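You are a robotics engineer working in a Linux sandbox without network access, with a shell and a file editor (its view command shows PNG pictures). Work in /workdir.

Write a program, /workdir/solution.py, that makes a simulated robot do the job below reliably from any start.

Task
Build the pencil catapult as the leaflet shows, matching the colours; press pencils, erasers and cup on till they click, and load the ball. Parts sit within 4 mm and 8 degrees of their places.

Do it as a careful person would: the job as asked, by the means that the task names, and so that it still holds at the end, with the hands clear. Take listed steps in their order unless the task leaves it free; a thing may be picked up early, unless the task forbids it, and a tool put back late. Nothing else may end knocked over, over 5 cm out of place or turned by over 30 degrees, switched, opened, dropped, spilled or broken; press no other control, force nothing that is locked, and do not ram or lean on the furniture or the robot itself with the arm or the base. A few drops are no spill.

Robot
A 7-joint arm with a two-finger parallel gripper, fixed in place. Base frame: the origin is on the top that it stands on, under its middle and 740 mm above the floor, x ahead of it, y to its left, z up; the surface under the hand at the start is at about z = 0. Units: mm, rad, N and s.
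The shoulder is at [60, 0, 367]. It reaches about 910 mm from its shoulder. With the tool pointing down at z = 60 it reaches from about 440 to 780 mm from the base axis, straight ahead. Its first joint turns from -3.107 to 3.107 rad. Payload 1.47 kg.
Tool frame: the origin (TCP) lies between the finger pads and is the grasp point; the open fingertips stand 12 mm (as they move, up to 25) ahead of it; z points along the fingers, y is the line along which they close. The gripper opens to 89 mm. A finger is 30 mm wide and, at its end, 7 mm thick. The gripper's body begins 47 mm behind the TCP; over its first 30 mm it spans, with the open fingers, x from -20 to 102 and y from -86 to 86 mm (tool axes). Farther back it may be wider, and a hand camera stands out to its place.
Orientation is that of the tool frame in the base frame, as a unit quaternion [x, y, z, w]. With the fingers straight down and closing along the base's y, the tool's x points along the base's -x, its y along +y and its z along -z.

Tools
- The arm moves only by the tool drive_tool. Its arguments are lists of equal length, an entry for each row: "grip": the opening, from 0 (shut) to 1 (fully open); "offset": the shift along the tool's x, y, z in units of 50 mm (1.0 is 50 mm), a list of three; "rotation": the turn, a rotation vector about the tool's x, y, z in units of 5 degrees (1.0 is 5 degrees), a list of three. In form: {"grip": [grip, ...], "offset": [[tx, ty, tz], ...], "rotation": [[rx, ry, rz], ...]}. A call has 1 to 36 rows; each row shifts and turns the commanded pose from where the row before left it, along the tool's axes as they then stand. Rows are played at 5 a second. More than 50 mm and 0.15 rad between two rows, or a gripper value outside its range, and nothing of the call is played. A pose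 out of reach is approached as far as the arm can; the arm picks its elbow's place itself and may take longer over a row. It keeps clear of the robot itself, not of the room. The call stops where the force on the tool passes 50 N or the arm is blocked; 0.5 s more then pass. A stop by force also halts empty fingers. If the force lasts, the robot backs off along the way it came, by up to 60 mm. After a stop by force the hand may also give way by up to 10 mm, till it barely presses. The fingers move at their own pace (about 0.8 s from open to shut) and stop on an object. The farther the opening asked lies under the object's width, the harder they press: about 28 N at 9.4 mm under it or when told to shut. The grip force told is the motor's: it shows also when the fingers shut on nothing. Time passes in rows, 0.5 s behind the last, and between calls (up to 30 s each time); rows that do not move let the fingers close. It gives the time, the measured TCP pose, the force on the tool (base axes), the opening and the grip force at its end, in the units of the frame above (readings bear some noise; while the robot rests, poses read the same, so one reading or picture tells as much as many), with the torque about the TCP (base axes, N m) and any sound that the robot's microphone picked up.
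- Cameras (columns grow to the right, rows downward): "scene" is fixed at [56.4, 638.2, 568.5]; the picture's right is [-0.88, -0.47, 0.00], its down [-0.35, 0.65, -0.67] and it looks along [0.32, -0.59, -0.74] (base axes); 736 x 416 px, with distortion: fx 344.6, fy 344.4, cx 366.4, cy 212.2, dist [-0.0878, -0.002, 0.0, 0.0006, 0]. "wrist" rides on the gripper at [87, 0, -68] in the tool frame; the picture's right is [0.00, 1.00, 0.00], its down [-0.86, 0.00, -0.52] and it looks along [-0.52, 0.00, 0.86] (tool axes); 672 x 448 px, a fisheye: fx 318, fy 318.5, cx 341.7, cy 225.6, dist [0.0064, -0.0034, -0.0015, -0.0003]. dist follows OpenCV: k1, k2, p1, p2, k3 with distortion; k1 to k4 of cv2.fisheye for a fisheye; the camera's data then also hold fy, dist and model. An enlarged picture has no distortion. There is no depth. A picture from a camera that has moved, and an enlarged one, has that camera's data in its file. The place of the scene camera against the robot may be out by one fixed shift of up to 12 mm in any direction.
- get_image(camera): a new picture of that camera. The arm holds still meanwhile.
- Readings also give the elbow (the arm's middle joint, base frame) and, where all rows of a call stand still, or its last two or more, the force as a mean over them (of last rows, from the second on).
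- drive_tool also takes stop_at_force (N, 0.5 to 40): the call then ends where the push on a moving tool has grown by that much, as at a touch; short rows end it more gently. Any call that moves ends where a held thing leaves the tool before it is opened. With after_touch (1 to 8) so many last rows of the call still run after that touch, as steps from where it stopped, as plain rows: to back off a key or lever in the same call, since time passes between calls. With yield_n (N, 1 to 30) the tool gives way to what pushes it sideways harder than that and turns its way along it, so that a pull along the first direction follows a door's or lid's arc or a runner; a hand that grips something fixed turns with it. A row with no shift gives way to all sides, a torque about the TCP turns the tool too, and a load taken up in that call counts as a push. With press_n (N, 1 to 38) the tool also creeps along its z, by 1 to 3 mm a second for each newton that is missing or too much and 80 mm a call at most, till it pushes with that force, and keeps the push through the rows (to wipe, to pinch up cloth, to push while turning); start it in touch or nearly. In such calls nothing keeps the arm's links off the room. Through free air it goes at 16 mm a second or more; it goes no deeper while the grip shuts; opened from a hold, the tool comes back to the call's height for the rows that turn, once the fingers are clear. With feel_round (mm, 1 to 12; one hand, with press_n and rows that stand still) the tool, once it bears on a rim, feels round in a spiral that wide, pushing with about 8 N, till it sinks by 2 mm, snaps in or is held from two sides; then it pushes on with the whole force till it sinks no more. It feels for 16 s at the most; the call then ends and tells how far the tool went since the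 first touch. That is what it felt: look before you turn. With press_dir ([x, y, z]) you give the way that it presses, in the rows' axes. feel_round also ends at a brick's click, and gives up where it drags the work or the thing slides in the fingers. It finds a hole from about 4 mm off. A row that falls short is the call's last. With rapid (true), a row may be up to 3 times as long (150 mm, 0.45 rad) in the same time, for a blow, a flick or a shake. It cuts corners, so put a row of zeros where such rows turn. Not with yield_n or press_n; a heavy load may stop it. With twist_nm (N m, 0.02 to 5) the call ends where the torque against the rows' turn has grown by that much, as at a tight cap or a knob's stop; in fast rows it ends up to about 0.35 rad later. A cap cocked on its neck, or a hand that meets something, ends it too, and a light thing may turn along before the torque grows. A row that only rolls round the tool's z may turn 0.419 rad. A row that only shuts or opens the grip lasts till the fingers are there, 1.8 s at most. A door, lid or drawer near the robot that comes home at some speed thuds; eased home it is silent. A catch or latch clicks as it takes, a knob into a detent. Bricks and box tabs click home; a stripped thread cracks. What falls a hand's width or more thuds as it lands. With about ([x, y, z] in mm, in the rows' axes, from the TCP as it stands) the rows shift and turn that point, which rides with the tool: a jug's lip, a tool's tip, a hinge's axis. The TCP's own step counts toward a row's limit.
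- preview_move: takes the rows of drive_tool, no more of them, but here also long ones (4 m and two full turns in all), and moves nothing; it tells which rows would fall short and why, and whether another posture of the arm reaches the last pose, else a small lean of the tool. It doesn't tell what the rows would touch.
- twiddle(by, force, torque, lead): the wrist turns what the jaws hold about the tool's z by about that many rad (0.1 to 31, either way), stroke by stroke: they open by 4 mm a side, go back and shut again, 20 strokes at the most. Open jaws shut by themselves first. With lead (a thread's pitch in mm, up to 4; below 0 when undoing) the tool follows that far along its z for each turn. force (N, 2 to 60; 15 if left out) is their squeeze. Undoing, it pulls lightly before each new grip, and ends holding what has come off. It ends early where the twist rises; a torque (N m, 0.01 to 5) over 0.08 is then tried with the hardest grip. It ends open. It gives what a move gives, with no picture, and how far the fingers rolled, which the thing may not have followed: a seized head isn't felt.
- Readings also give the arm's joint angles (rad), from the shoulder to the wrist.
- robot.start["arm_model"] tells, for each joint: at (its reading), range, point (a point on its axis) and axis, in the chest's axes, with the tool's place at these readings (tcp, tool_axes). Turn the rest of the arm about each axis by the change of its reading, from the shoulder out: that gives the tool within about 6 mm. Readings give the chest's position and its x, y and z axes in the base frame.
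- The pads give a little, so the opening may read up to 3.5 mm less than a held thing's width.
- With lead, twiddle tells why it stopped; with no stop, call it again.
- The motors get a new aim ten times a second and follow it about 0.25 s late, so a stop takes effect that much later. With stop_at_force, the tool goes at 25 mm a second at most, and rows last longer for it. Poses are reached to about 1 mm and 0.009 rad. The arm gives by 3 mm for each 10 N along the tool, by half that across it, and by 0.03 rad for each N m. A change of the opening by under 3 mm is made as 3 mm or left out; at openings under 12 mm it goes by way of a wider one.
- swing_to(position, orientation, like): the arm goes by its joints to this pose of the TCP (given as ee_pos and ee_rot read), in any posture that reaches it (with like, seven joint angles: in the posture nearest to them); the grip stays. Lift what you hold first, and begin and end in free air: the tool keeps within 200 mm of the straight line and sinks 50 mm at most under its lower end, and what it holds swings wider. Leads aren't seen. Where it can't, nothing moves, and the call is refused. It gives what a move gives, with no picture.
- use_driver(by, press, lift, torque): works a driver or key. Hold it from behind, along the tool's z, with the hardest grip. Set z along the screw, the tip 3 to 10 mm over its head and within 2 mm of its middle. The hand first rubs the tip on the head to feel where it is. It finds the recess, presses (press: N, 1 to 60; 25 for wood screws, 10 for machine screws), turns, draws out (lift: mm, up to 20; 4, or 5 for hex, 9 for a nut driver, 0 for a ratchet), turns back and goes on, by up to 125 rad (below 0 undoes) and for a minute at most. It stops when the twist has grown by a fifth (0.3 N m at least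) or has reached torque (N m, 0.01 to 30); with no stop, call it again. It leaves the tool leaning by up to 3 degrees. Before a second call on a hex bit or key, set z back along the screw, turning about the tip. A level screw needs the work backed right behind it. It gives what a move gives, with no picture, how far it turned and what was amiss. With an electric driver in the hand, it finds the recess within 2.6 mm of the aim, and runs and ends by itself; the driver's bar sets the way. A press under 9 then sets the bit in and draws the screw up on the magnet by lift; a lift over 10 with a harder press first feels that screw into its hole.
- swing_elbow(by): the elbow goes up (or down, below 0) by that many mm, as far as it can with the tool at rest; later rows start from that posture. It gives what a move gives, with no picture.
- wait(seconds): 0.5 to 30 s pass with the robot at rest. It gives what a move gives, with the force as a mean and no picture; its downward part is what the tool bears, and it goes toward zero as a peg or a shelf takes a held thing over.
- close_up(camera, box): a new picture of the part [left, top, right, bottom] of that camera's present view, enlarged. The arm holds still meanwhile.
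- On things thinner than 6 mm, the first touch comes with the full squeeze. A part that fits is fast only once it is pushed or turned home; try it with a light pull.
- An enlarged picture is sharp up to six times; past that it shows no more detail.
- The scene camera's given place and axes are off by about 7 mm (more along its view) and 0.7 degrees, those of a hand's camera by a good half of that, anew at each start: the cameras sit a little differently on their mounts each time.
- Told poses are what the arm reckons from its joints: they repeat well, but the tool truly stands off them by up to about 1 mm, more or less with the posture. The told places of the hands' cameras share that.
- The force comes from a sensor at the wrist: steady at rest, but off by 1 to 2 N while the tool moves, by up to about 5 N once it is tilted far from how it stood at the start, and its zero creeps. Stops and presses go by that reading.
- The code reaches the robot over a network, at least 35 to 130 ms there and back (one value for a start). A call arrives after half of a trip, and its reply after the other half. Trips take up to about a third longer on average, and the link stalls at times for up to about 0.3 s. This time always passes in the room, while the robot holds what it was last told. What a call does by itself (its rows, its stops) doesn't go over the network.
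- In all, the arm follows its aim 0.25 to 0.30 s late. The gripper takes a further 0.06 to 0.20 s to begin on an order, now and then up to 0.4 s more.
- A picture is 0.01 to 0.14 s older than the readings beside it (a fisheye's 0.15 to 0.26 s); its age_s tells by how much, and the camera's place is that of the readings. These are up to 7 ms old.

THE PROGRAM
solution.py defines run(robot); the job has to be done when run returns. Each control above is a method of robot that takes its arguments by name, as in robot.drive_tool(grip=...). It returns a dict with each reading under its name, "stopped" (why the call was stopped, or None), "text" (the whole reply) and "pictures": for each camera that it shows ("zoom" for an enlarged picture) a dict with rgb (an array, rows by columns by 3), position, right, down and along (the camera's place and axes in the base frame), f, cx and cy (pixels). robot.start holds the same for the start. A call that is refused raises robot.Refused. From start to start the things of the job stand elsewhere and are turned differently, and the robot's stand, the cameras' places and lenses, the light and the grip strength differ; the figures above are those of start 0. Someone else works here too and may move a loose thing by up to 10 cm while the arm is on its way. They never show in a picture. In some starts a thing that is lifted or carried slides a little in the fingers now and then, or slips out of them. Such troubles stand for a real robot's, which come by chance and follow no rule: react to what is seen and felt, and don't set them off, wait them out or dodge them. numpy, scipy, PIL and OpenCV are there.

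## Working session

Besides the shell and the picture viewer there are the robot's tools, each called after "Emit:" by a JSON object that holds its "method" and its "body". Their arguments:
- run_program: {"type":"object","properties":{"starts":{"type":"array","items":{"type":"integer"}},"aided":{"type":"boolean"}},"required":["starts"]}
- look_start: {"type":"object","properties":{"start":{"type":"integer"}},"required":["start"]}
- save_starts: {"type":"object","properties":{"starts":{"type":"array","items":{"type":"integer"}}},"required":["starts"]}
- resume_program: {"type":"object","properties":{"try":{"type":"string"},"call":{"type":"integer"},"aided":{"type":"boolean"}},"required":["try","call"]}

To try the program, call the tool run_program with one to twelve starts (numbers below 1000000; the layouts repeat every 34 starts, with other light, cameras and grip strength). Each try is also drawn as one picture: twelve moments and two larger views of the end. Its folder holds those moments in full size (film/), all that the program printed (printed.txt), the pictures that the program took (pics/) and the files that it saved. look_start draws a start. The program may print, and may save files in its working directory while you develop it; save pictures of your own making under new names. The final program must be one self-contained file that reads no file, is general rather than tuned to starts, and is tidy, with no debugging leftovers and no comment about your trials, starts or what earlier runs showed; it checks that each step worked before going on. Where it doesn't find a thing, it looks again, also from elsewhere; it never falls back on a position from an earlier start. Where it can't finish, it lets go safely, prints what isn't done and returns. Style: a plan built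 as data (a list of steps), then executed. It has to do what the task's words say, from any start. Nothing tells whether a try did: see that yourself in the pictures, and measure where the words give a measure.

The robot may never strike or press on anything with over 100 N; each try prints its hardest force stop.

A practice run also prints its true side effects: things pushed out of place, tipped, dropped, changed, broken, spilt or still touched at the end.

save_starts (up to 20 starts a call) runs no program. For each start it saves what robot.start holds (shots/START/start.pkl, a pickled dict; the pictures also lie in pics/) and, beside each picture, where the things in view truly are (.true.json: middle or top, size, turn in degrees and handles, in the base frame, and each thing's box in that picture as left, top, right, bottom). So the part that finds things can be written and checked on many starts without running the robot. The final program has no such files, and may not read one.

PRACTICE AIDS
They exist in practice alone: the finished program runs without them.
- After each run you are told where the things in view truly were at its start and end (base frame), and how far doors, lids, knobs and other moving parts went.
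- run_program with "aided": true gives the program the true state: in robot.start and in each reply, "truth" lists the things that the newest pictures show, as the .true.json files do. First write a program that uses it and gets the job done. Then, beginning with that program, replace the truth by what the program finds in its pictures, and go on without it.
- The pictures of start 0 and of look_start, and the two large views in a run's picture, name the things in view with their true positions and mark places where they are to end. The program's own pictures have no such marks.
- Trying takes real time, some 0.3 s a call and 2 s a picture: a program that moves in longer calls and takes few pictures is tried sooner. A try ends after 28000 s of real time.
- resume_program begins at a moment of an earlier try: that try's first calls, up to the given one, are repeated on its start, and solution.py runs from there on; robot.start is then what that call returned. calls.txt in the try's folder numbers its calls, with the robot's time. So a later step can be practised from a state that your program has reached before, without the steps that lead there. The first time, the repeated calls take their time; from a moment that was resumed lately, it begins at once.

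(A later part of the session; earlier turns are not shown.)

```bash
cd /workdir; cat src/30_hand.py src/40_arm.py
```

```text
# ------------------------------------------------------------------------- the hand and the arm

FULL_OPENING, PAD_HALF_WIDTH, PAD_HEEL = 89, 15.5, -15
HAND_BODY = [box((-22, 22), (-52, 52), (-75, -46), rounding=10), box((-32, 32), (-52, 52), (-125, -75), rounding=15),
             box((-38, 38), (-47, 47), (-158, -125), rounding=25), box((-39, 39), (-54, 39), (-190, -158), rounding=35),
             box((-59, -30), (-17, 17), (-123, -84)),
             box((-16, 16), (-15, 15), (-28, 1)).moved(frame((87, 0, -68), turn(EY, -31))),
             box((-80, -16), (-7, 7), (-28, -15)).moved(frame((87, 0, -68), turn(EY, -31)))]


def fingertip(opening):
    """How far the fingertips stand ahead of the TCP."""
    return np.sqrt(55 ** 2 - (opening / 2 - 9) ** 2) - 30


def fingers(opening):
    """Pads, finger bones, knuckles and links."""
    y, tip, wide = opening / 2, fingertip(opening), (-PAD_HALF_WIDTH, PAD_HALF_WIDTH)
    link = np.interp(opening, (0, 16, 89), (53, 60, 86))
    pieces = [(wide, (y, y + 7), (tip - 40, tip)), ((-10, 10), (y + 7, y + 13.5), (tip - 40, tip - 11)),
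              ((-15, 15), (y, y + 20), (tip - 56, tip - 40)), ((-15, 15), (y, y + 34), (-50, tip - 56)),
              ((-9, 9), (y + 20, link), (-75, tip - 62))]
    return [box(x, np.multiply(side, across), z) for x, across, z in pieces for side in (1, -1)]


class Hand:
    """The hand's shape at a given opening."""

    @staticmethod
    @functools.cache
    def clusters(opening):
        """Surface points, in clusters, with the margin that each has to keep."""
        groups = ((fingers(opening)[:4], 4, 0), (fingers(opening)[4:], 7, 2), (HAND_BODY[:5], 10, 3), (HAND_BODY[5:], 10, 4))
        return [(np.vstack([s.skin(spacing) for s in solids]), margin) for solids, spacing, margin in groups]

    @staticmethod
    @functools.cache
    def screen(opening):
        return Obstacles(s.grown(0.6) for s in fingers(opening) + HAND_BODY[:1])

    @classmethod
    def clearance(cls, obstacles, pose, opening):
        least = np.inf
        for points, margin in cls.clusters(round(opening)):
            least = min(least, obstacles.clearance(apply(pose, points), margin))
            if least < 0:
                break
        return least


class Kinematics:
    """Forward and inverse kinematics in the robot's base frame, for many postures at once."""
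    LINK_RADII = np.array([55, 52, 55, 50, 48, 48, 48, 50, 46, 46, 44, 42.])

    def __init__(self, start):
        model, chest = start['arm_model'], np.array(start['chest position'])
        self.at, self.range = np.array(model['at']), np.array(model['range'])
        self.axis, self.point = unit(model['axis']), np.array(model['point']) + chest
        axes = Rotation.from_matrix(np.transpose(model['tool_axes'])).as_matrix()
        self.tool = frame(model['tcp'] + chest, axes)
        self.skew = np.array([np.cross(np.eye(3), a) for a in self.axis])

    def forward(self, joints):
        """The tool's poses, and the joints' axes and points."""
        joints = np.atleast_2d(joints)
        axes, shift = np.tile(np.eye(3), (len(joints), 1, 1)), np.zeros((len(joints), 3))
        hinges, points = [], []
        for k, by in enumerate((joints - self.at).T[:, :, None, None]):
            hinges.append(axes @ self.axis[k])
            points.append(axes @ self.point[k] + shift)
            axes = axes @ (np.eye(3) + np.sin(by) * self.skew[k] + (1 - np.cos(by)) * self.skew[k] @ self.skew[k])
            shift = points[-1] - axes @ self.point[k]
        poses = np.tile(np.eye(4), (len(joints), 1, 1))
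        poses[:, :3, :3], poses[:, :3, 3] = axes @ self.tool[:3, :3], axes @ self.tool[:3, 3] + shift
        return poses, np.stack(hinges, 1), np.stack(points, 1)

    def solve(self, goals, seeds, elbow_pull=0.3, rounds=30):
        """Postures near the seeds that reach the goals, and which of them do so within range."""
        joints = np.array(seeds, float)
        for k in range(rounds + 1):
            poses, hinges, points = self.forward(joints)
            error = np.c_[(goals[:, :3, 3] - poses[:, :3, 3]) / 300,
                          rotvec(goals[:, :3, :3] @ poses[:, :3, :3].transpose(0, 2, 1))]
            if k == rounds:
                break
            slope = np.concatenate([np.cross(hinges, poses[:, None, :3, 3] - points) / 300, hinges], 2)
            wish = np.zeros_like(joints)
            if k < rounds - 5:
                wish[:, 2] = -elbow_pull * joints[:, 2]
                wish[:, 4::2] = 4 * elbow_pull * (np.clip(joints[:, 4::2], -2.5, 2.5) - joints[:, 4::2])
            gram = slope.transpose(0, 2, 1) @ slope + 5e-4 * np.eye(6)
            rest = error[..., None] - slope.transpose(0, 2, 1) @ wish[..., None]
            step = wish + (slope @ np.linalg.solve(gram, rest))[..., 0]
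            joints += step / np.maximum(1, abs(step).max(1, keepdims=True) / 0.5)
            if elbow_pull:
                joints[:, ::2] = (joints[:, ::2] + np.pi) % (2 * np.pi) - np.pi
        inside = ((joints > self.range[:, 0] + 0.1) & (joints < self.range[:, 1] - 0.1)).all(1)
        return joints, inside & (norm(error) < 0.003) & (self.stretch(points) < 643)

    @staticmethod
    def stretch(points):
        return norm(points[:, 5] - points[:, 1])

    def postures(self, goals):
        """For each goal, the elbow-up postures that reach it, one for each way of holding the wrist."""
        if not len(goals):
            return []
        goals = np.array(goals)
        wrists = ((0, 0.9), (1.6, 1.2), (-1.6, 1.2), (0, -0.8))
        behind = goals[:, :3, 3] - 200 * goals[:, :3, 2] - self.point[0]
        seeds = np.array([[np.arctan2(y, x), 0.3, 0, 2, roll, pitch, 0]
                          for x, y, _ in behind for roll, pitch in wrists])
        goals = np.repeat(goals, len(wrists), 0)
        rest = self.forward(seeds)[0][:, :3, :3].transpose(0, 2, 1) @ goals[:, :3, :3]
        seeds[:, 6] = np.arctan2(rest[:, 1, 0] - rest[:, 0, 1], rest[:, 0, 0] + rest[:, 1, 1])
        joints, good = self.solve(goals, seeds)
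        good &= (abs(joints[:, 2]) < 0.8) & (joints[:, 3] > 0.5)
        return [list(q[ok]) for q, ok in zip(joints.reshape(-1, len(wrists), 7), good.reshape(-1, len(wrists)))]

    def links(self, joints):
        """The middles of balls (LINK_RADII) that cover the arm from above the elbow to the flange."""
        (pose,), (hinge,), (point,) = self.forward(joints)
        wrist, tcp, ahead = point[5], pose[:3, 3], pose[:3, 2]
        forearm = [wrist - hinge[4] * back for back in (240, 170, 110, 50)]
        return np.array([(point[1] + 2 * point[3]) / 3, point[3], wrist - hinge[4] * 320] + forearm
                        + [wrist, wrist + hinge[5] * 35, wrist - hinge[5] * 35, tcp - ahead * 255, tcp - ahead * 205])

    def strain(self, joints):
        """A cost that grows toward the joints' ends, a stretched arm and a straight wrist."""
        room = np.minimum(joints - self.range[:, 0], self.range[:, 1] - joints)
        stretch = self.stretch(self.forward(joints)[2])[0]
        return (np.maximum(0, 0.5 - room).sum() * 4 + max(0, stretch - 610) / 15
                + max(0, 0.25 - abs(joints[5])) * 3 + 0.2 * abs(joints[4]))


class Arm:
    """Drives the robot in the kit's frame, and holds the calibration."""

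    def __init__(self, robot):
        self.robot, self.model = robot, Kinematics(robot.start)
        self.kit = np.eye(4)
        self.camera_error = np.eye(4)
        self.gains = np.ones(3)
        self.grip = robot.start['opening']
        self.load = None
        self.clicks = 0
        self.shunned = []
        self.read(robot.start)
        self.aim = self.told
        self.lens = robot.start['pictures']['wrist']
        self.mount = inverse(self.told) @ camera_pose(self.lens)

    def read(self, reply):
        self.reply = reply
        self.told = frame(reply['ee_pos'], Rotation.from_quat(reply['ee_rot']).as_matrix())
        self.joints, self.opening = np.array(reply['joint angles']), reply['opening']
        self.force = np.array(reply['contact_force']) @ self.kit[:3, :3]
        self.clicks += bool(re.search('heard:.*(snap|click)', reply['text']))
        return reply['stopped']

    @property
    def pose(self):
        return inverse(self.kit) @ self.told

    @property
    def commanded(self):
        return inverse(self.kit) @ self.aim

    def rows(self, goal, step):
        """Rows from the commanded pose straight to a goal in the base frame."""
        way, spin = goal[:3, 3] - self.aim[:3, 3], rotvec(self.aim[:3, :3].T @ goal[:3, :3])
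        count = int(min(32, max(1, np.ceil(norm(way) / step), np.ceil(norm(spin) / 0.12))))
        axes = [self.aim[:3, :3] @ Rotation.from_rotvec(spin * k / count).as_matrix() for k in range(count)]
        return dict(offset=[(way @ a / count / 50).tolist() for a in axes],
                    rotation=[(np.degrees(spin) / count / 5).tolist()] * count,
                    grip=[self.grip / FULL_OPENING] * count)

    def drive(self, rows, rest=0, **guards):
        for name, still in (('offset', [0, 0, 0]), ('rotation', [0, 0, 0]), ('grip', self.grip / FULL_OPENING)):
            rows[name] = rows.get(name, []) + [still] * rest
        return self.read(self.robot.drive_tool(**rows, **guards))

    def line(self, goal, step=40, rest=0, **guards):
        """Moves straight to a pose; gives the reason if the move was stopped."""
        goal = self.kit @ goal
        stopped = self.drive(self.rows(goal, step), rest, **guards)
        self.aim = self.told if stopped or norm(goal[:3, 3] - self.told[:3, 3]) > 12 else goal
        return stopped

    def feel_round(self, radius, force):
        self.drive({}, rest=3, press_n=force, feel_round=radius, press_dir=(-self.told[2, :3]).tolist())
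        self.aim = self.told

    def swing(self, joints, goal=None):
        """Goes to a posture by the joints; False if the robot finds no way."""
        goal = self.model.forward(joints)[0][0] if goal is None else self.kit @ goal
        try:
            reply = self.robot.swing_to(position=goal[:3, 3].tolist(), like=joints.tolist(),
                                        orientation=Rotation.from_matrix(goal[:3, :3]).as_quat().tolist())
        except self.robot.Refused:
            return False
        stopped = self.read(reply)
        self.aim = self.told if stopped or norm(goal[:3, 3] - self.told[:3, 3]) > 3 else goal
        if stopped:
            raise Trouble(f'a swing was stopped: {stopped}')
        return True

        self.grip = float(np.clip(opening, 0, FULL_OPENING))
        self.drive({}, rest=1)

    def pause(self, seconds=0.5):
        self.read(self.robot.wait(seconds=seconds))

    def picture(self):
        return View(self.robot.get_image(camera='wrist')['pictures']['wrist'], self)

    def close_up(self, points):
        """An enlarged picture around some points."""
        wide = View(self.lens, self, self.told @ self.mount)
        pixels = wide.project(points)
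        size = np.array(wide.rgb.shape[1::-1])
        half = np.clip(np.ptp(pixels, axis=0).max() / 2 + 14, 56, 190)
        middle = np.clip((pixels.min(0) + pixels.max(0)) / 2, half, size - half)
        reply = self.robot.close_up(camera='wrist', box=[int(v) for v in (*(middle - half), *(middle + half))])
        return View(reply['pictures']['zoom'], self)


class Space:
    """Judges postures and finds ways through the free space among given solids."""

    def __init__(self, arm, solids):
        self.arm, self.model = arm, arm.model
        self.to_kit = inverse(arm.kit)
        stand = [s.moved(self.to_kit) for s in STAND]
        self.solids = Obstacles(list(solids) + stand)
        self.for_elbow = Obstacles(list(solids) + stand[:2] + stand[5:])

    def hand_gap(self, pose, opening):
        return Hand.clearance(self.solids, pose, opening)

    def arm_gap(self, joints):
        if any(abs(joints - shunned)[:6].max() < reach for shunned, reach in self.arm.shunned):
            return 0
        balls, radii = apply(self.to_kit, self.model.links(joints)), self.model.LINK_RADII
        return min(self.for_elbow.clearance(balls[:5], radii[:5], 40), self.solids.clearance(balls[5:], radii[5:], 40))

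    def postures(self, poses):
        """For each pose, the distinct postures that reach it with the arm clear."""
        found = []
        for options in self.model.postures([self.arm.kit @ p for p in poses]):
            distinct = [q for k, q in enumerate(options) if all(abs(q - r).max() > 0.3 for r in options[:k])]
            found.append([q for q in distinct if self.arm_gap(q) > 4])
        return found

    def follow(self, pose, joints):
        """The posture that a straight move from a near posture ends in, or None."""
        (found,), (good,) = self.model.solve((self.arm.kit @ pose)[None], [joints], 0, 14)
        return found if good and abs(found - joints).max() < 1.3 else None

    def path(self, start, end):
        """Postures along the swing between two, with the tool's poses."""
        joints = np.linspace(start, end, 4 + int(abs(end - start).max() / 0.07))
        return joints, self.to_kit @ self.model.forward(joints)[0]

    def is_free(self, start, end):
        """Whether the swing between two postures keeps its distance, more so in its middle."""
        arm, (path, poses) = self.arm, self.path(start, end)
        for k in sorted(range(1, len(path) - 1), key=lambda k: k % 4):
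            need = min(14, 2 + 0.3 * norm(poses[[0, -1], :3, 3] - poses[k, :3, 3]).min())
            if self.arm_gap(path[k]) < need or self.hand_gap(poses[k], arm.opening) < need:
                return False
            if arm.load is not None and self.solids.clearance(apply(poses[k], arm.load)) < need:
                return False
        return True

    def is_direct(self, start, end):
        """Whether the tool stays near enough to the straight line for the robot to make the swing in one."""
        places = self.path(start, end)[1][:, :3, 3]
        return (norm(places - np.linspace(places[0], places[-1], len(places))).max() < 150
                and places[:, 2].min() > places[[0, -1], 2].min() - 35)

    def raised(self, joints, by):
        pose = self.to_kit @ self.model.forward(joints)[0][0]
        inward = unit((self.to_kit[:3, 3] - pose[:3, 3]) * [1, 1, 0])
        for shift in (by * UP, by * (UP + 0.5 * inward)):
            found = self.follow(shifted(pose, shift), joints)
            if found is not None and self.is_free(joints, found):
                return found
        return None

    def route(self, goal):
        """Postures to swing through to a goal posture: direct, else over the top, else by the middle."""
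        start = self.arm.joints
        if self.is_free(start, goal):
            return [goal]
        ups, downs = ([q] + [r for r in (self.raised(q, by) for by in (60, 120, 190)) if r is not None]
                      for q in (start, goal))
        pairs = sorted(itertools.product(range(len(ups)), range(len(downs))), key=sum)

        def through(i, middle, j):
            return [ups[i]] * (i > 0) + middle + [downs[j]] * (j > 0) + [goal]

        for i, j in pairs[1:]:
            if self.is_free(ups[i], downs[j]):
                return through(i, [], j)
        dice = np.random.default_rng(0)
        for scatter in np.linspace(0, 1, 30):
            middle = (start + goal) / 2
            middle[[1, 2, 3, 5]] = 0, 0, 2.0, 1.0
            middle += scatter * dice.uniform(-1, 1, 7) * (0.5, 0.5, 0.2, 0.5, 1, 0.7, 1.5)
            middle = np.clip(middle, *(self.model.range + (0.15, -0.15)).T)
            i = next((i for i, q in enumerate(ups) if self.is_free(q, middle)), None)
            j = None if i is None else next((j for j, q in enumerate(downs) if self.is_free(middle, q)), None)
            if j is not None:
                return through(i, [middle], j)
        return None

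    def move(self, joints, pose=None):
        """Swings to a posture, in parts if need be; False if the robot cannot get there."""
        arm = self.arm
        if self.is_direct(arm.joints, joints) and arm.swing(joints, pose):
            return True
        if abs(joints - arm.joints).max() > 0.6:
            return self.move((arm.joints + joints) / 2) and self.move(joints, pose)
        pose, start = self.to_kit @ self.model.forward(joints)[0][0] if pose is None else pose, arm.pose
        if not arm.line(pose) and norm(arm.pose - pose)[:3].max() < 3:
            return True
        arm.line(start)
        if abs(joints - arm.joints)[:6].max() > 0.12:
            arm.shunned.append((joints, 0.6 * abs(joints - arm.joints)[:6].max()))
        return False

    def travel(self, pose, joints):
        """Goes to a pose by a free route, and by another one if the robot refuses a part of it."""
        for _ in range(4):
            route = self.route(joints) if self.arm_gap(joints) > 0 else None
            if route is None:
                break
            if all(self.move(stop, pose if stop is joints else None) for stop in route):
                return
        if abs(joints - self.arm.joints)[:6].max() > 0.25:
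            self.arm.shunned.append((joints, 0.15))
        raise Trouble('no free way to the next pose')

    def look_at(self, points, distance, dislike):
        """Brings the camera to where it sees the points, at the least of dislike(tool axes, line of sight)."""
        arm, points = self.arm, np.atleast_2d(points)
        options = []
        for yaw, tilt in itertools.product(range(0, 360, 20), (-25, -12, 0, 15, 30, 45, 60)):
            axes = pointing_down(yaw, tilt)
            sight = axes @ arm.mount[:3, :3] @ unit([0, -0.1, 1])
            eye = points.mean(0) - sight * distance
            unseen = self.solids.hides(eye, points).mean()
            options.append((frame(eye - axes @ arm.mount[:3, 3], axes), dislike(axes, sight) + 8 * unseen))
        ranked = [(cost + self.model.strain(q) + 0.4 * abs(q - arm.joints).max(), pose, q)
                  for (pose, cost), postures in zip(options, self.postures([p for p, _ in options])) for q in postures]
        ranked.sort(key=lambda option: option[0])
        for _, pose, joints in itertools.islice((r for r in ranked if self.hand_gap(r[1], arm.opening) > 12), 8):
            try:
                self.travel(pose, joints)
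            except Trouble:
                continue
            arm.pause()
            return
        raise Trouble('no place to look from')


def find_kit(arm):
    """Places the kit's frame roughly, from the start's pictures or else by looking round from high up."""
    pictures = arm.robot.start['pictures']

    def views():
        yield View(pictures['wrist'], arm)
        yield View(pictures['scene'], arm, on_hand=False)
        x, y, z = arm.pose[:3, 3]
        arm.line(shifted(arm.pose, max(0, 370 - z) * UP))
        space, first = Space(arm, FLOORS[:1]), np.degrees(np.arctan2(y, x))
        for bearing in sorted(range(-150, 151, 30), key=lambda b: abs(b - first / 2)):
            pose = frame(turn(UP, bearing) @ [430, 0, 380], pointing_down(bearing + 135, 15))
            for joints in space.postures([pose])[0][:1]:
                if arm.swing(joints, pose):
                    arm.pause()
                    yield arm.picture()

    for view in views():
        kit = spot_sockets(view)
        if kit is not None:
            arm.kit = kit
            return
    raise Trouble('the kit is nowhere in sight')
```

```bash
cd /workdir; cat src/50_plan.py src/55_scene.py
```

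```text
# ------------------------------------------------------------------------------ planning the grips

class Holds:
    """Ways in which the hand can hold a shape: tool poses in its frame, with widths, costs and attitudes."""

    def __init__(self, shape, found):
        self.shape = shape
        self.poses, self.widths, self.costs, self.attitudes = map(np.array, zip(*found))

    @classmethod
    @functools.cache
    def of(cls, shape, fine):
        return cls(shape, [(pose, grip.width, cost + 2 * rank, rank * 1000 + tilt)
                           for rank, grip in enumerate(shape.grips) for tilt in np.arange(-180, 180, 7.5 if fine else 15)
                           for pose, cost in cls.along(grip, tilt, fine)])

    @staticmethod
    def along(grip, tilt, fine):
        axes, tip, (first, last) = pointing_down(0, tilt), fingertip(grip.width), grip.span
        line = axes[2]
        across = np.cross(EY, line) * (-1 if line[0] > 0 else 1)
        deepest = PAD_HALF_WIDTH * abs(across[0]) + tip * across[2]
        reaches = [reach for reach in grip.reaches if reach is None or tilt % 180]
        if fine:
            reaches = np.arange(min(filter(None, grip.reaches)), 27, 2.)
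        for reach in reaches:
            offset = (tip - 14) * across[2] if reach is None else deepest - reach
            chord = across * offset + np.arange(-60, 60, 0.25)[:, None] * line
            chord = chord[(abs(chord[:, 0]) <= PAD_HALF_WIDTH) & (abs(chord[:, 2] - tip + 20) <= 20)]
            for start in np.arange(first - 32, last, 2 if fine else 4):
                low, high = max(first, start), min(last, start + len(chord) / 4)
                if high - low >= 9:
                    cost = (max(0, min(24, last - first) - (high - low)) / 7 + abs(low + high - first - last) / 40
                            + max(0, min(7, grip.reaches[0] or 7) - (reach or 7)) / 3)
                    yield grip.pose @ frame(axes @ (start * line - chord[0]), axes), cost

    def only(self, some):
        found = list(zip(self.poses[some], self.widths[some], self.costs[some], self.attitudes[some]))
        return Holds(self.shape, found) if found else None

    def fits(self, index):
        """Whether the part keeps clear of the rest of the hand."""
        return Hand.clearance(Obstacles(self.shape.solids), self.poses[index], self.widths[index] + 8) > 0.5


@dataclass
class Stop:
    """Where the hand grips or lets go, the pose above from which it comes, and the opening that it has room for."""
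    part: np.ndarray
    tool: np.ndarray
    above: np.ndarray
    joints: np.ndarray
    opening: float
    cost: float


class End:
    """One end of a transfer: what each hold costs with the part at each of some (pose, cost).

    gaps: by how much the fingers should be able to open there, best first.
    """

    def __init__(self, space, holds, goals, gaps):
        parts, costs = zip(*[(variant, cost) for pose, cost in goals for variant in holds.shape.variants(pose)])
        self.space, self.holds, self.parts = space, holds, np.array(parts)
        self.gaps, self.stops, self.postures = gaps, {}, {}
        self.tools = self.parts[None] @ holds.poses[:, None]
        lean = np.degrees(np.arccos(np.clip(-self.tools[..., 2, 2], -1, 1)))
        self.costs = np.where(lean < 93, np.array(costs) + 1.2 * (lean / 45) ** 2, np.inf)
        for width in np.unique(holds.widths):
            i, k = np.nonzero(np.isfinite(self.costs) & (holds.widths == width)[:, None])
            side = (width + gaps[-1]) / 2 + 7
            probes = np.vstack([slab((-15, 15), (-side, side), [fingertip(width)]), slab([0], (-58, 58), [-45]),
                                slab((-32, 32), [0], [-77]), [(103, 0, -60), (-59, 0, -84)]])
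            points = probes @ self.tools[i, k, :3, :3].transpose(0, 2, 1) + self.tools[i, k, None, :3, 3]
            blocked = (space.solids.nearest(points.reshape(-1, 3)) < 0.8).reshape(-1, len(probes)).any(1)
            self.costs[i[blocked], k[blocked]] = np.inf

    def weigh_postures(self, usable):
        """Finds the arm's postures for each attitude of the tool that is still in the running."""
        self.costs[~usable] = np.inf
        pairs = {(self.holds.attitudes[i], k): i for i, k in zip(*np.nonzero(np.isfinite(self.costs)))}
        found = self.space.model.postures([self.space.arm.kit @ self.tools[i, k] for (_, k), i in pairs.items()])
        for (attitude, k), postures in zip(pairs, found):
            self.postures[attitude, k] = postures
            self.costs[self.holds.attitudes == attitude, k] += min(map(self.space.model.strain, postures), default=np.inf)

    def stop(self, i, k, near):
        """Checks one hold at one pose in full, with its way in; gives a Stop or None."""
        if (i, k) not in self.stops:
            self.stops[i, k] = self.examine(i, k, near)
            self.costs[i, k] += self.stops[i, k].cost if self.stops[i, k] else np.inf
        return self.stops[i, k]

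    def rule_out(self, i, k, within):
        """Drops the holds that put the tool in the same attitude and within a distance of this one."""
        near = norm(self.tools[:, k, :3, 3] - self.tools[i, k, :3, 3]) < within
        self.costs[near & (self.holds.attitudes == self.holds.attitudes[i]), k] = np.inf

    def way_in(self, i, k):
        """The start of a free, straight way to a hold, the opening that has room on it, and their cost; or None."""
        space, tool, width = self.space, self.tools[i, k], self.holds.widths[i]
        corners = apply(self.parts[k], self.holds.shape.corners)
        lowest = apply(tool, slab((-15, 15), (-20, 20), [25]))[:, 2].min()
        on_work = over_work(corners)
        rise = max((PENCIL_TIP + 22 if on_work else 58) - corners[:, 2].min(), corners[:, 2].max() + 16 - lowest, 30)
        for gap in self.gaps:
            room = space.hand_gap(tool, width + gap)
            for way in (UP, -tool[:3, 2])[:2 - on_work]:
                if room >= 0.9 and way[2] > 0.5:
                    path = [shifted(tool, way / way[2] * height) for height in np.linspace(8, rise, int(rise / 12) + 1)]
                    core = apply(self.parts[k], self.holds.shape.core) - tool[:3, 3]
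                    if all(space.hand_gap(pose, width + gap) > 0.9
                           and (way is UP or space.solids.clearance(core + pose[:3, 3]) > 1) for pose in path):
                        cost = 0.15 * max(0, 4 - room) + 0.1 * (self.gaps[0] - gap) + 0.8 * (way is not UP)
                        return path[-1], width + gap, cost
        self.rule_out(i, k, 0.9 - room)
        return None

    def examine(self, i, k, near):
        space, tool, way = self.space, self.tools[i, k], self.way_in(i, k)
        if way is None:
            return None
        above, opening, cost = way
        for seed in sorted(self.postures[self.holds.attitudes[i], k],
                           key=lambda q: space.model.strain(q) + 0.2 * abs(q - near).max()):
            low = space.follow(tool, seed)
            high = None if low is None else space.follow(above, low)
            if high is not None and min(space.arm_gap(low), space.arm_gap(high)) > 4:
                cost += 0.5 * space.model.strain(high) + 0.1 * abs(high - near).max() + abs(high - low).max() ** 2
                return Stop(self.parts[k], tool, above, high, opening, cost)
        self.rule_out(i, k, 15)
        return None


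@dataclass
class Transfer:
    """One pick and place. It is the last one if it takes the thing to its place in the work."""
    thing: Thing
    width: float
    pick: Stop
    place: Stop
    cost: float
    last: bool = False


def plan_transfer(space, thing, goals, fine=False):
    """The cheapest Transfer of a thing to one of some (pose, cost), or None."""
    holds = Holds.of(thing.shape, fine)
    picks = End(space, holds, [(thing.pose, 0)], (15, 8))
    holds = holds.only(np.isfinite(picks.costs.min(1)))
    if holds is None or not goals:
        return None
    picks, places = End(space, holds, [(thing.pose, 0)], (15, 8)), End(space, holds, goals, (8,))
    usable = np.isfinite(picks.costs.min(1) + places.costs.min(1))
    picks.weigh_postures(usable)
    places.weigh_postures(np.isfinite(picks.costs.min(1)))
    best, least, fitting = None, np.inf, set()
    for _ in range(4000):
        totals = holds.costs + picks.costs.min(1) + places.costs.min(1)
        i = totals.argmin()
        if totals[i] >= least - 0.5:
            break
        if i not in fitting and not holds.fits(i):
            picks.costs[i] = np.inf
            continue
        fitting.add(i)
        j, k = picks.costs[i].argmin(), places.costs[i].argmin()
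        pick = picks.stop(i, j, space.arm.joints)
        place = pick and places.stop(i, k, pick.joints)
        if place and holds.costs[i] + picks.costs[i, j] + places.costs[i, k] < least:
            least = holds.costs[i] + picks.costs[i, j] + places.costs[i, k]
            best = Transfer(thing, holds.widths[i], pick, place, least)
    return best


def plan_stop(space, shape, hold, width, goals, gap=8):
    """The cheapest Stop at one of some (pose, cost) for one given hold, or None."""
    end = End(space, Holds(shape, [(hold, width, 0, 0)]), goals, (gap,))
    end.weigh_postures(np.array([True]))
    while np.isfinite(end.costs.min()):
        k = end.costs[0].argmin()
        if (0, k) in end.stops:
            return end.stops[0, k]
        end.stop(0, k, space.arm.joints)
    return None


def rest_poses(shape, spot):
    """The poses in which a shape can be set down on a spot, in groups of one attitude."""
    groups = []
    for tip in (0, 90) if shape.tips else (0,):
        yaws = range(0, 360, 45) if tip or not shape.round else (0,)
        poses = [shape.about_middle(turn(UP, yaw) @ turn(EY, tip)) for yaw in yaws if yaw < 180 or not shape.reversible]
        groups.append([shifted(pose, spot - shape.middle * [1, 1, 0] - apply(pose, shape.corners)[:, 2].min() * UP)
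                       for pose in poses])
    return groups[shape in PENCIL.values():]


def plan_regrip(space, thing, goals, spots):
    """The first of the Transfers that take an awkwardly lying thing to one of the goals, or None.

    It tries by way of one free spot, then with a finer choice of holds, then by way of two spots.
    """
    @functools.cache
    def stage(stops):
        """The poses that lie so many Transfers before the goals, with their costs."""
        rests = []
        for group in (group for spot in spots for group in rest_poses(thing.shape, spot)) if stops else ():
            onward = [(pose, plan_transfer(space, Thing(thing.shape, pose), stage(stops - 1))) for pose in group]
            rests += sorted([(pose, way.cost) for pose, way in onward if way], key=lambda rest: rest[1])[:2]
        return rests if stops else goals

    for stops, fine in ((1, False), (0, True), (1, True), (2, False), (2, True)):
        transfer = plan_transfer(space, thing, stage(stops), fine)
        if transfer:
            transfer.last = not stops
            return transfer
    return None


# ----------------------------------------------------------------------- keeping track of the parts

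KIT_CONTENTS = [*PENCIL.values(), THROWER, KEEPER, KEEPER, BLOCK, BLOCK, CUP, *ERASER.values(), *[TUBE] * 4, BALL]
# Where the tray's own holders and rests would carry a part: first guesses, to be borne out by the pictures.
CRADLES = {**{PENCIL[colour]: [frame((x, y, TRAY_TOP))] for colour, (x, y) in HOLDERS.items()},
           **{shape: [frame((x, y, TRAY_TOP)) for x, y in PEGS if (x > 0) == (shape is TUBE)]
              for shape in (TUBE, *ERASER.values())},
           KEEPER: [frame((-50, y, 19), turn(UP, 90)) for y in (-205, 205)],
           THROWER: [frame((-116.7, -20, 27.5), turn(UP, 90))]}
WORK_AREA = np.array([(-290, -420, 2), (200, 480, 62)])
# Each look: the spot on the table, the camera's distance, and how the line of sight leans along x and y.
SURVEY = [((-150, 0), 280, (-0.3, 0)), ((-120, -250), 290, (-0.4, 0)), ((-20, -290), 290, (0, -0.15)),
          ((90, -270), 290, (0.35, -0.35)), ((80, 300), 300, (0.4, 0.4)), ((-20, 310), 300, (0, 0.2)),
          ((-140, 270), 290, (-0.4, 0.2))]


class Scene:
    """Knows where the parts are, and looks for them."""

    def __init__(self, arm):
        self.arm = arm
        self.things = [Thing(shape) for shape in KIT_CONTENTS]

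    def solids(self, *but):
        return FLOORS + FIXTURES + ROOM + [s for thing in self.things if thing not in but for s in thing.solids]

    def space(self, *but):
        return Space(self.arm, self.solids(*but))

    def screens(self, *but):
        return self.space(*but).solids

    def missing(self):
        return [thing for thing in self.things if thing.pose is None]

    def free_spots(self, thing):
        """Level places with room for a thing and the hand, within easy reach and well apart."""
        spots = slab(np.arange(-260, 120, 15), np.arange(-380, 440, 15), [0])
        spots[:, 2] = floor_height(spots)
        around = circle(np.ptp(thing.shape.corners, axis=0).max() / 2 + 8, 0, 12)
        spots = spots[(floor_height(spots[:, None] + around) == spots[:, 2:]).all(1) & (spots[:, 2] < BASE_TOP)]
        solids = Obstacles(self.screens(thing).solids[len(FLOORS):])
        room = np.minimum(solids.distances(spots + 6 * UP).min(0), solids.distances(spots + 70 * UP).min(0) - 40)
        merit = np.minimum(room, 75) - abs(norm(apply(self.arm.kit, spots)[:, :2]) - 530) / 8
        chosen = []
        for k in np.argsort(-merit):
            if room[k] > 25 and len(chosen) < 2 and all(norm(spots[k] - other) > 110 for other in chosen):
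                chosen.append(spots[k])
        return chosen

    def look(self, target, distance, dislike):
        """A picture of a spot, with the hand well above anything that may lie about unseen."""
        unseen = [box(*WORK_AREA.T[:2], (0, 48))] + [rod(x, y, 6, (0, 116)) for x, y in HOLDERS.values()]
        Space(self.arm, self.solids() + unseen).look_at(target, distance, dislike)
        return self.arm.picture()

    def tour(self, looks, twist=0):
        views = []
        for (x, y), distance, lean in looks:
            wanted = (*lean, -1) + turn(UP, twist) @ EX * 0.4 * bool(twist)
            try:
                views.append(self.look(np.array([x, y, 52.]), distance - 40, lambda _, sight: angle(sight, wanted) / 10))
            except Trouble:
                continue
        return views

    def set_up(self):
        """Calibrates on the sockets, seen from four sides, and maps all the parts."""
        arm, views, used = self.arm, [], []
        for steepness in (10, 32, 32, 32):
            def dislike(axes, sight):
                return (abs(angle(sight, -UP) - steepness) / 10
                        + sum(3 * np.exp(-(angle(axes[:, 0], other) / 60) ** 2) for other in used))
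            views.append(self.look(np.array([0, -25, 52.]), 205, dislike))
            used.append(arm.pose[:3, 0])
            with contextlib.suppress(Trouble):
                calibrate(arm, views)
        calibrate(arm, views, with_fingers=True)
        bare, colours = slab((-45, -12, 12, 45), (-95, -25, 35), [BASE_TOP]), []
        for view in views:
            pixels = view.project(bare)
            colours += list(sample(view.rgb, pixels[None])[0][view.contains(pixels) & ~view.screened(bare, self.screens())])
        arm.gains = (146, 148, 122) / np.median(colours, 0)
        views += self.tour(SURVEY)
        self.search(views, *WORK_AREA)
        if self.missing():
            self.search(views + self.tour(SURVEY, 90), *WORK_AREA)

    def search(self, views, low, high):
        """Looks in the views, within a box, for the parts whose places are not known."""
        for thing in self.missing():
            for pose in CRADLES.get(thing.shape, ()):
                if all(norm(other.pose[:3, 3] - pose[:3, 3]) > 5 for other in self.things if other.pose is not None):
                    fit = fit_shape(thing.shape, pose, views, self.screens(), (4, 2, 1), (3, 3, 1, 2, 2, 3), resting=True)
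                    if fit.support > 0.6 and fit.count > 40 and thing.pose is None:
                        thing.pose = fit.pose
        if not views or not self.missing():
            return
        volume = Volume(views, self.screens().solids, low, high)
        for shape in dict.fromkeys(thing.shape for thing in self.missing()):
            wanted, screens = [thing for thing in self.missing() if thing.shape is shape], self.screens()

            def rating(fit):
                return fit.merit(shape) + 0.5 * volume.score(shape, fit.pose)

            def has_room(fit):
                return (self.screens().nearest(apply(fit.pose, shape.core)) < -1).mean() < 0.1

            fits = [fit_shape(shape, pose, views, screens, (7, 4, 2, 1.2), (6, 6, 4, 15, 15, 15), resting=True)
                    for pose in volume.guesses(shape, screens.solids, 4 * len(wanted) + 6)]
            for fit in sorted(fits, key=rating, reverse=True):
                if wanted and fit.count > 30 and rating(fit) > 0.85 and has_room(fit):
                    fit = fit_loose(shape, fit.pose, views, screens, 0.86)
                    if fit.support > 0.62 and rating(fit) > 0.97 and has_room(fit):
                        wanted.pop().pose = frame(fit.pose[:3, 3]) if shape is BALL else fit.pose

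    def find(self, thing):
        """Looks for a lost thing: around its last place, then everywhere, then from other sides."""
        if thing.last_place is not None:
            x, y, _ = thing.last_place
            views = self.tour([((x, y), 270, (0.3 * a, 0.3 * b)) for a, b, _ in circle(1, 0, 3)])
            self.search(views, (x - 160, y - 160, 2), (x + 160, y + 160, 130))
        for twist in (0, 210):
            if thing.pose is None:
                self.search(self.tour(SURVEY + [((0, 0), 280, (0.3, 0))], twist), *WORK_AREA)
        if thing.pose is None:
            raise Trouble(f'the {thing.shape.name} is nowhere in sight')

    def check(self, view, *but):
        """Notes which of the loose things near the camera are no longer where they were."""
        for thing in self.things:
            if thing.pose is not None and not thing.fitted and thing not in but and norm(thing.place - view.eye) < 330:
                fit = fit_shape(thing.shape, thing.pose, [view], self.screens(thing), (2.5, 1.2), (1, 1, 1, 2, 2, 2))
                if fit.count >= 20 and fit.support < 0.25:
                    thing.lose()

    def measure(self, thing, views):
        """Refits a loose thing in close views."""
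        shape = thing.shape
        fit = fit_loose(shape, thing.pose, views, self.screens(thing), 0.8)
        if fit.support < 0.62 or fit.worst < 0.35:
            thing.lose()
            raise Trouble(f'the {shape.name} is not where it was')
        thing.pose = frame(fit.pose[:3, 3]) if shape is BALL else fit.pose
```

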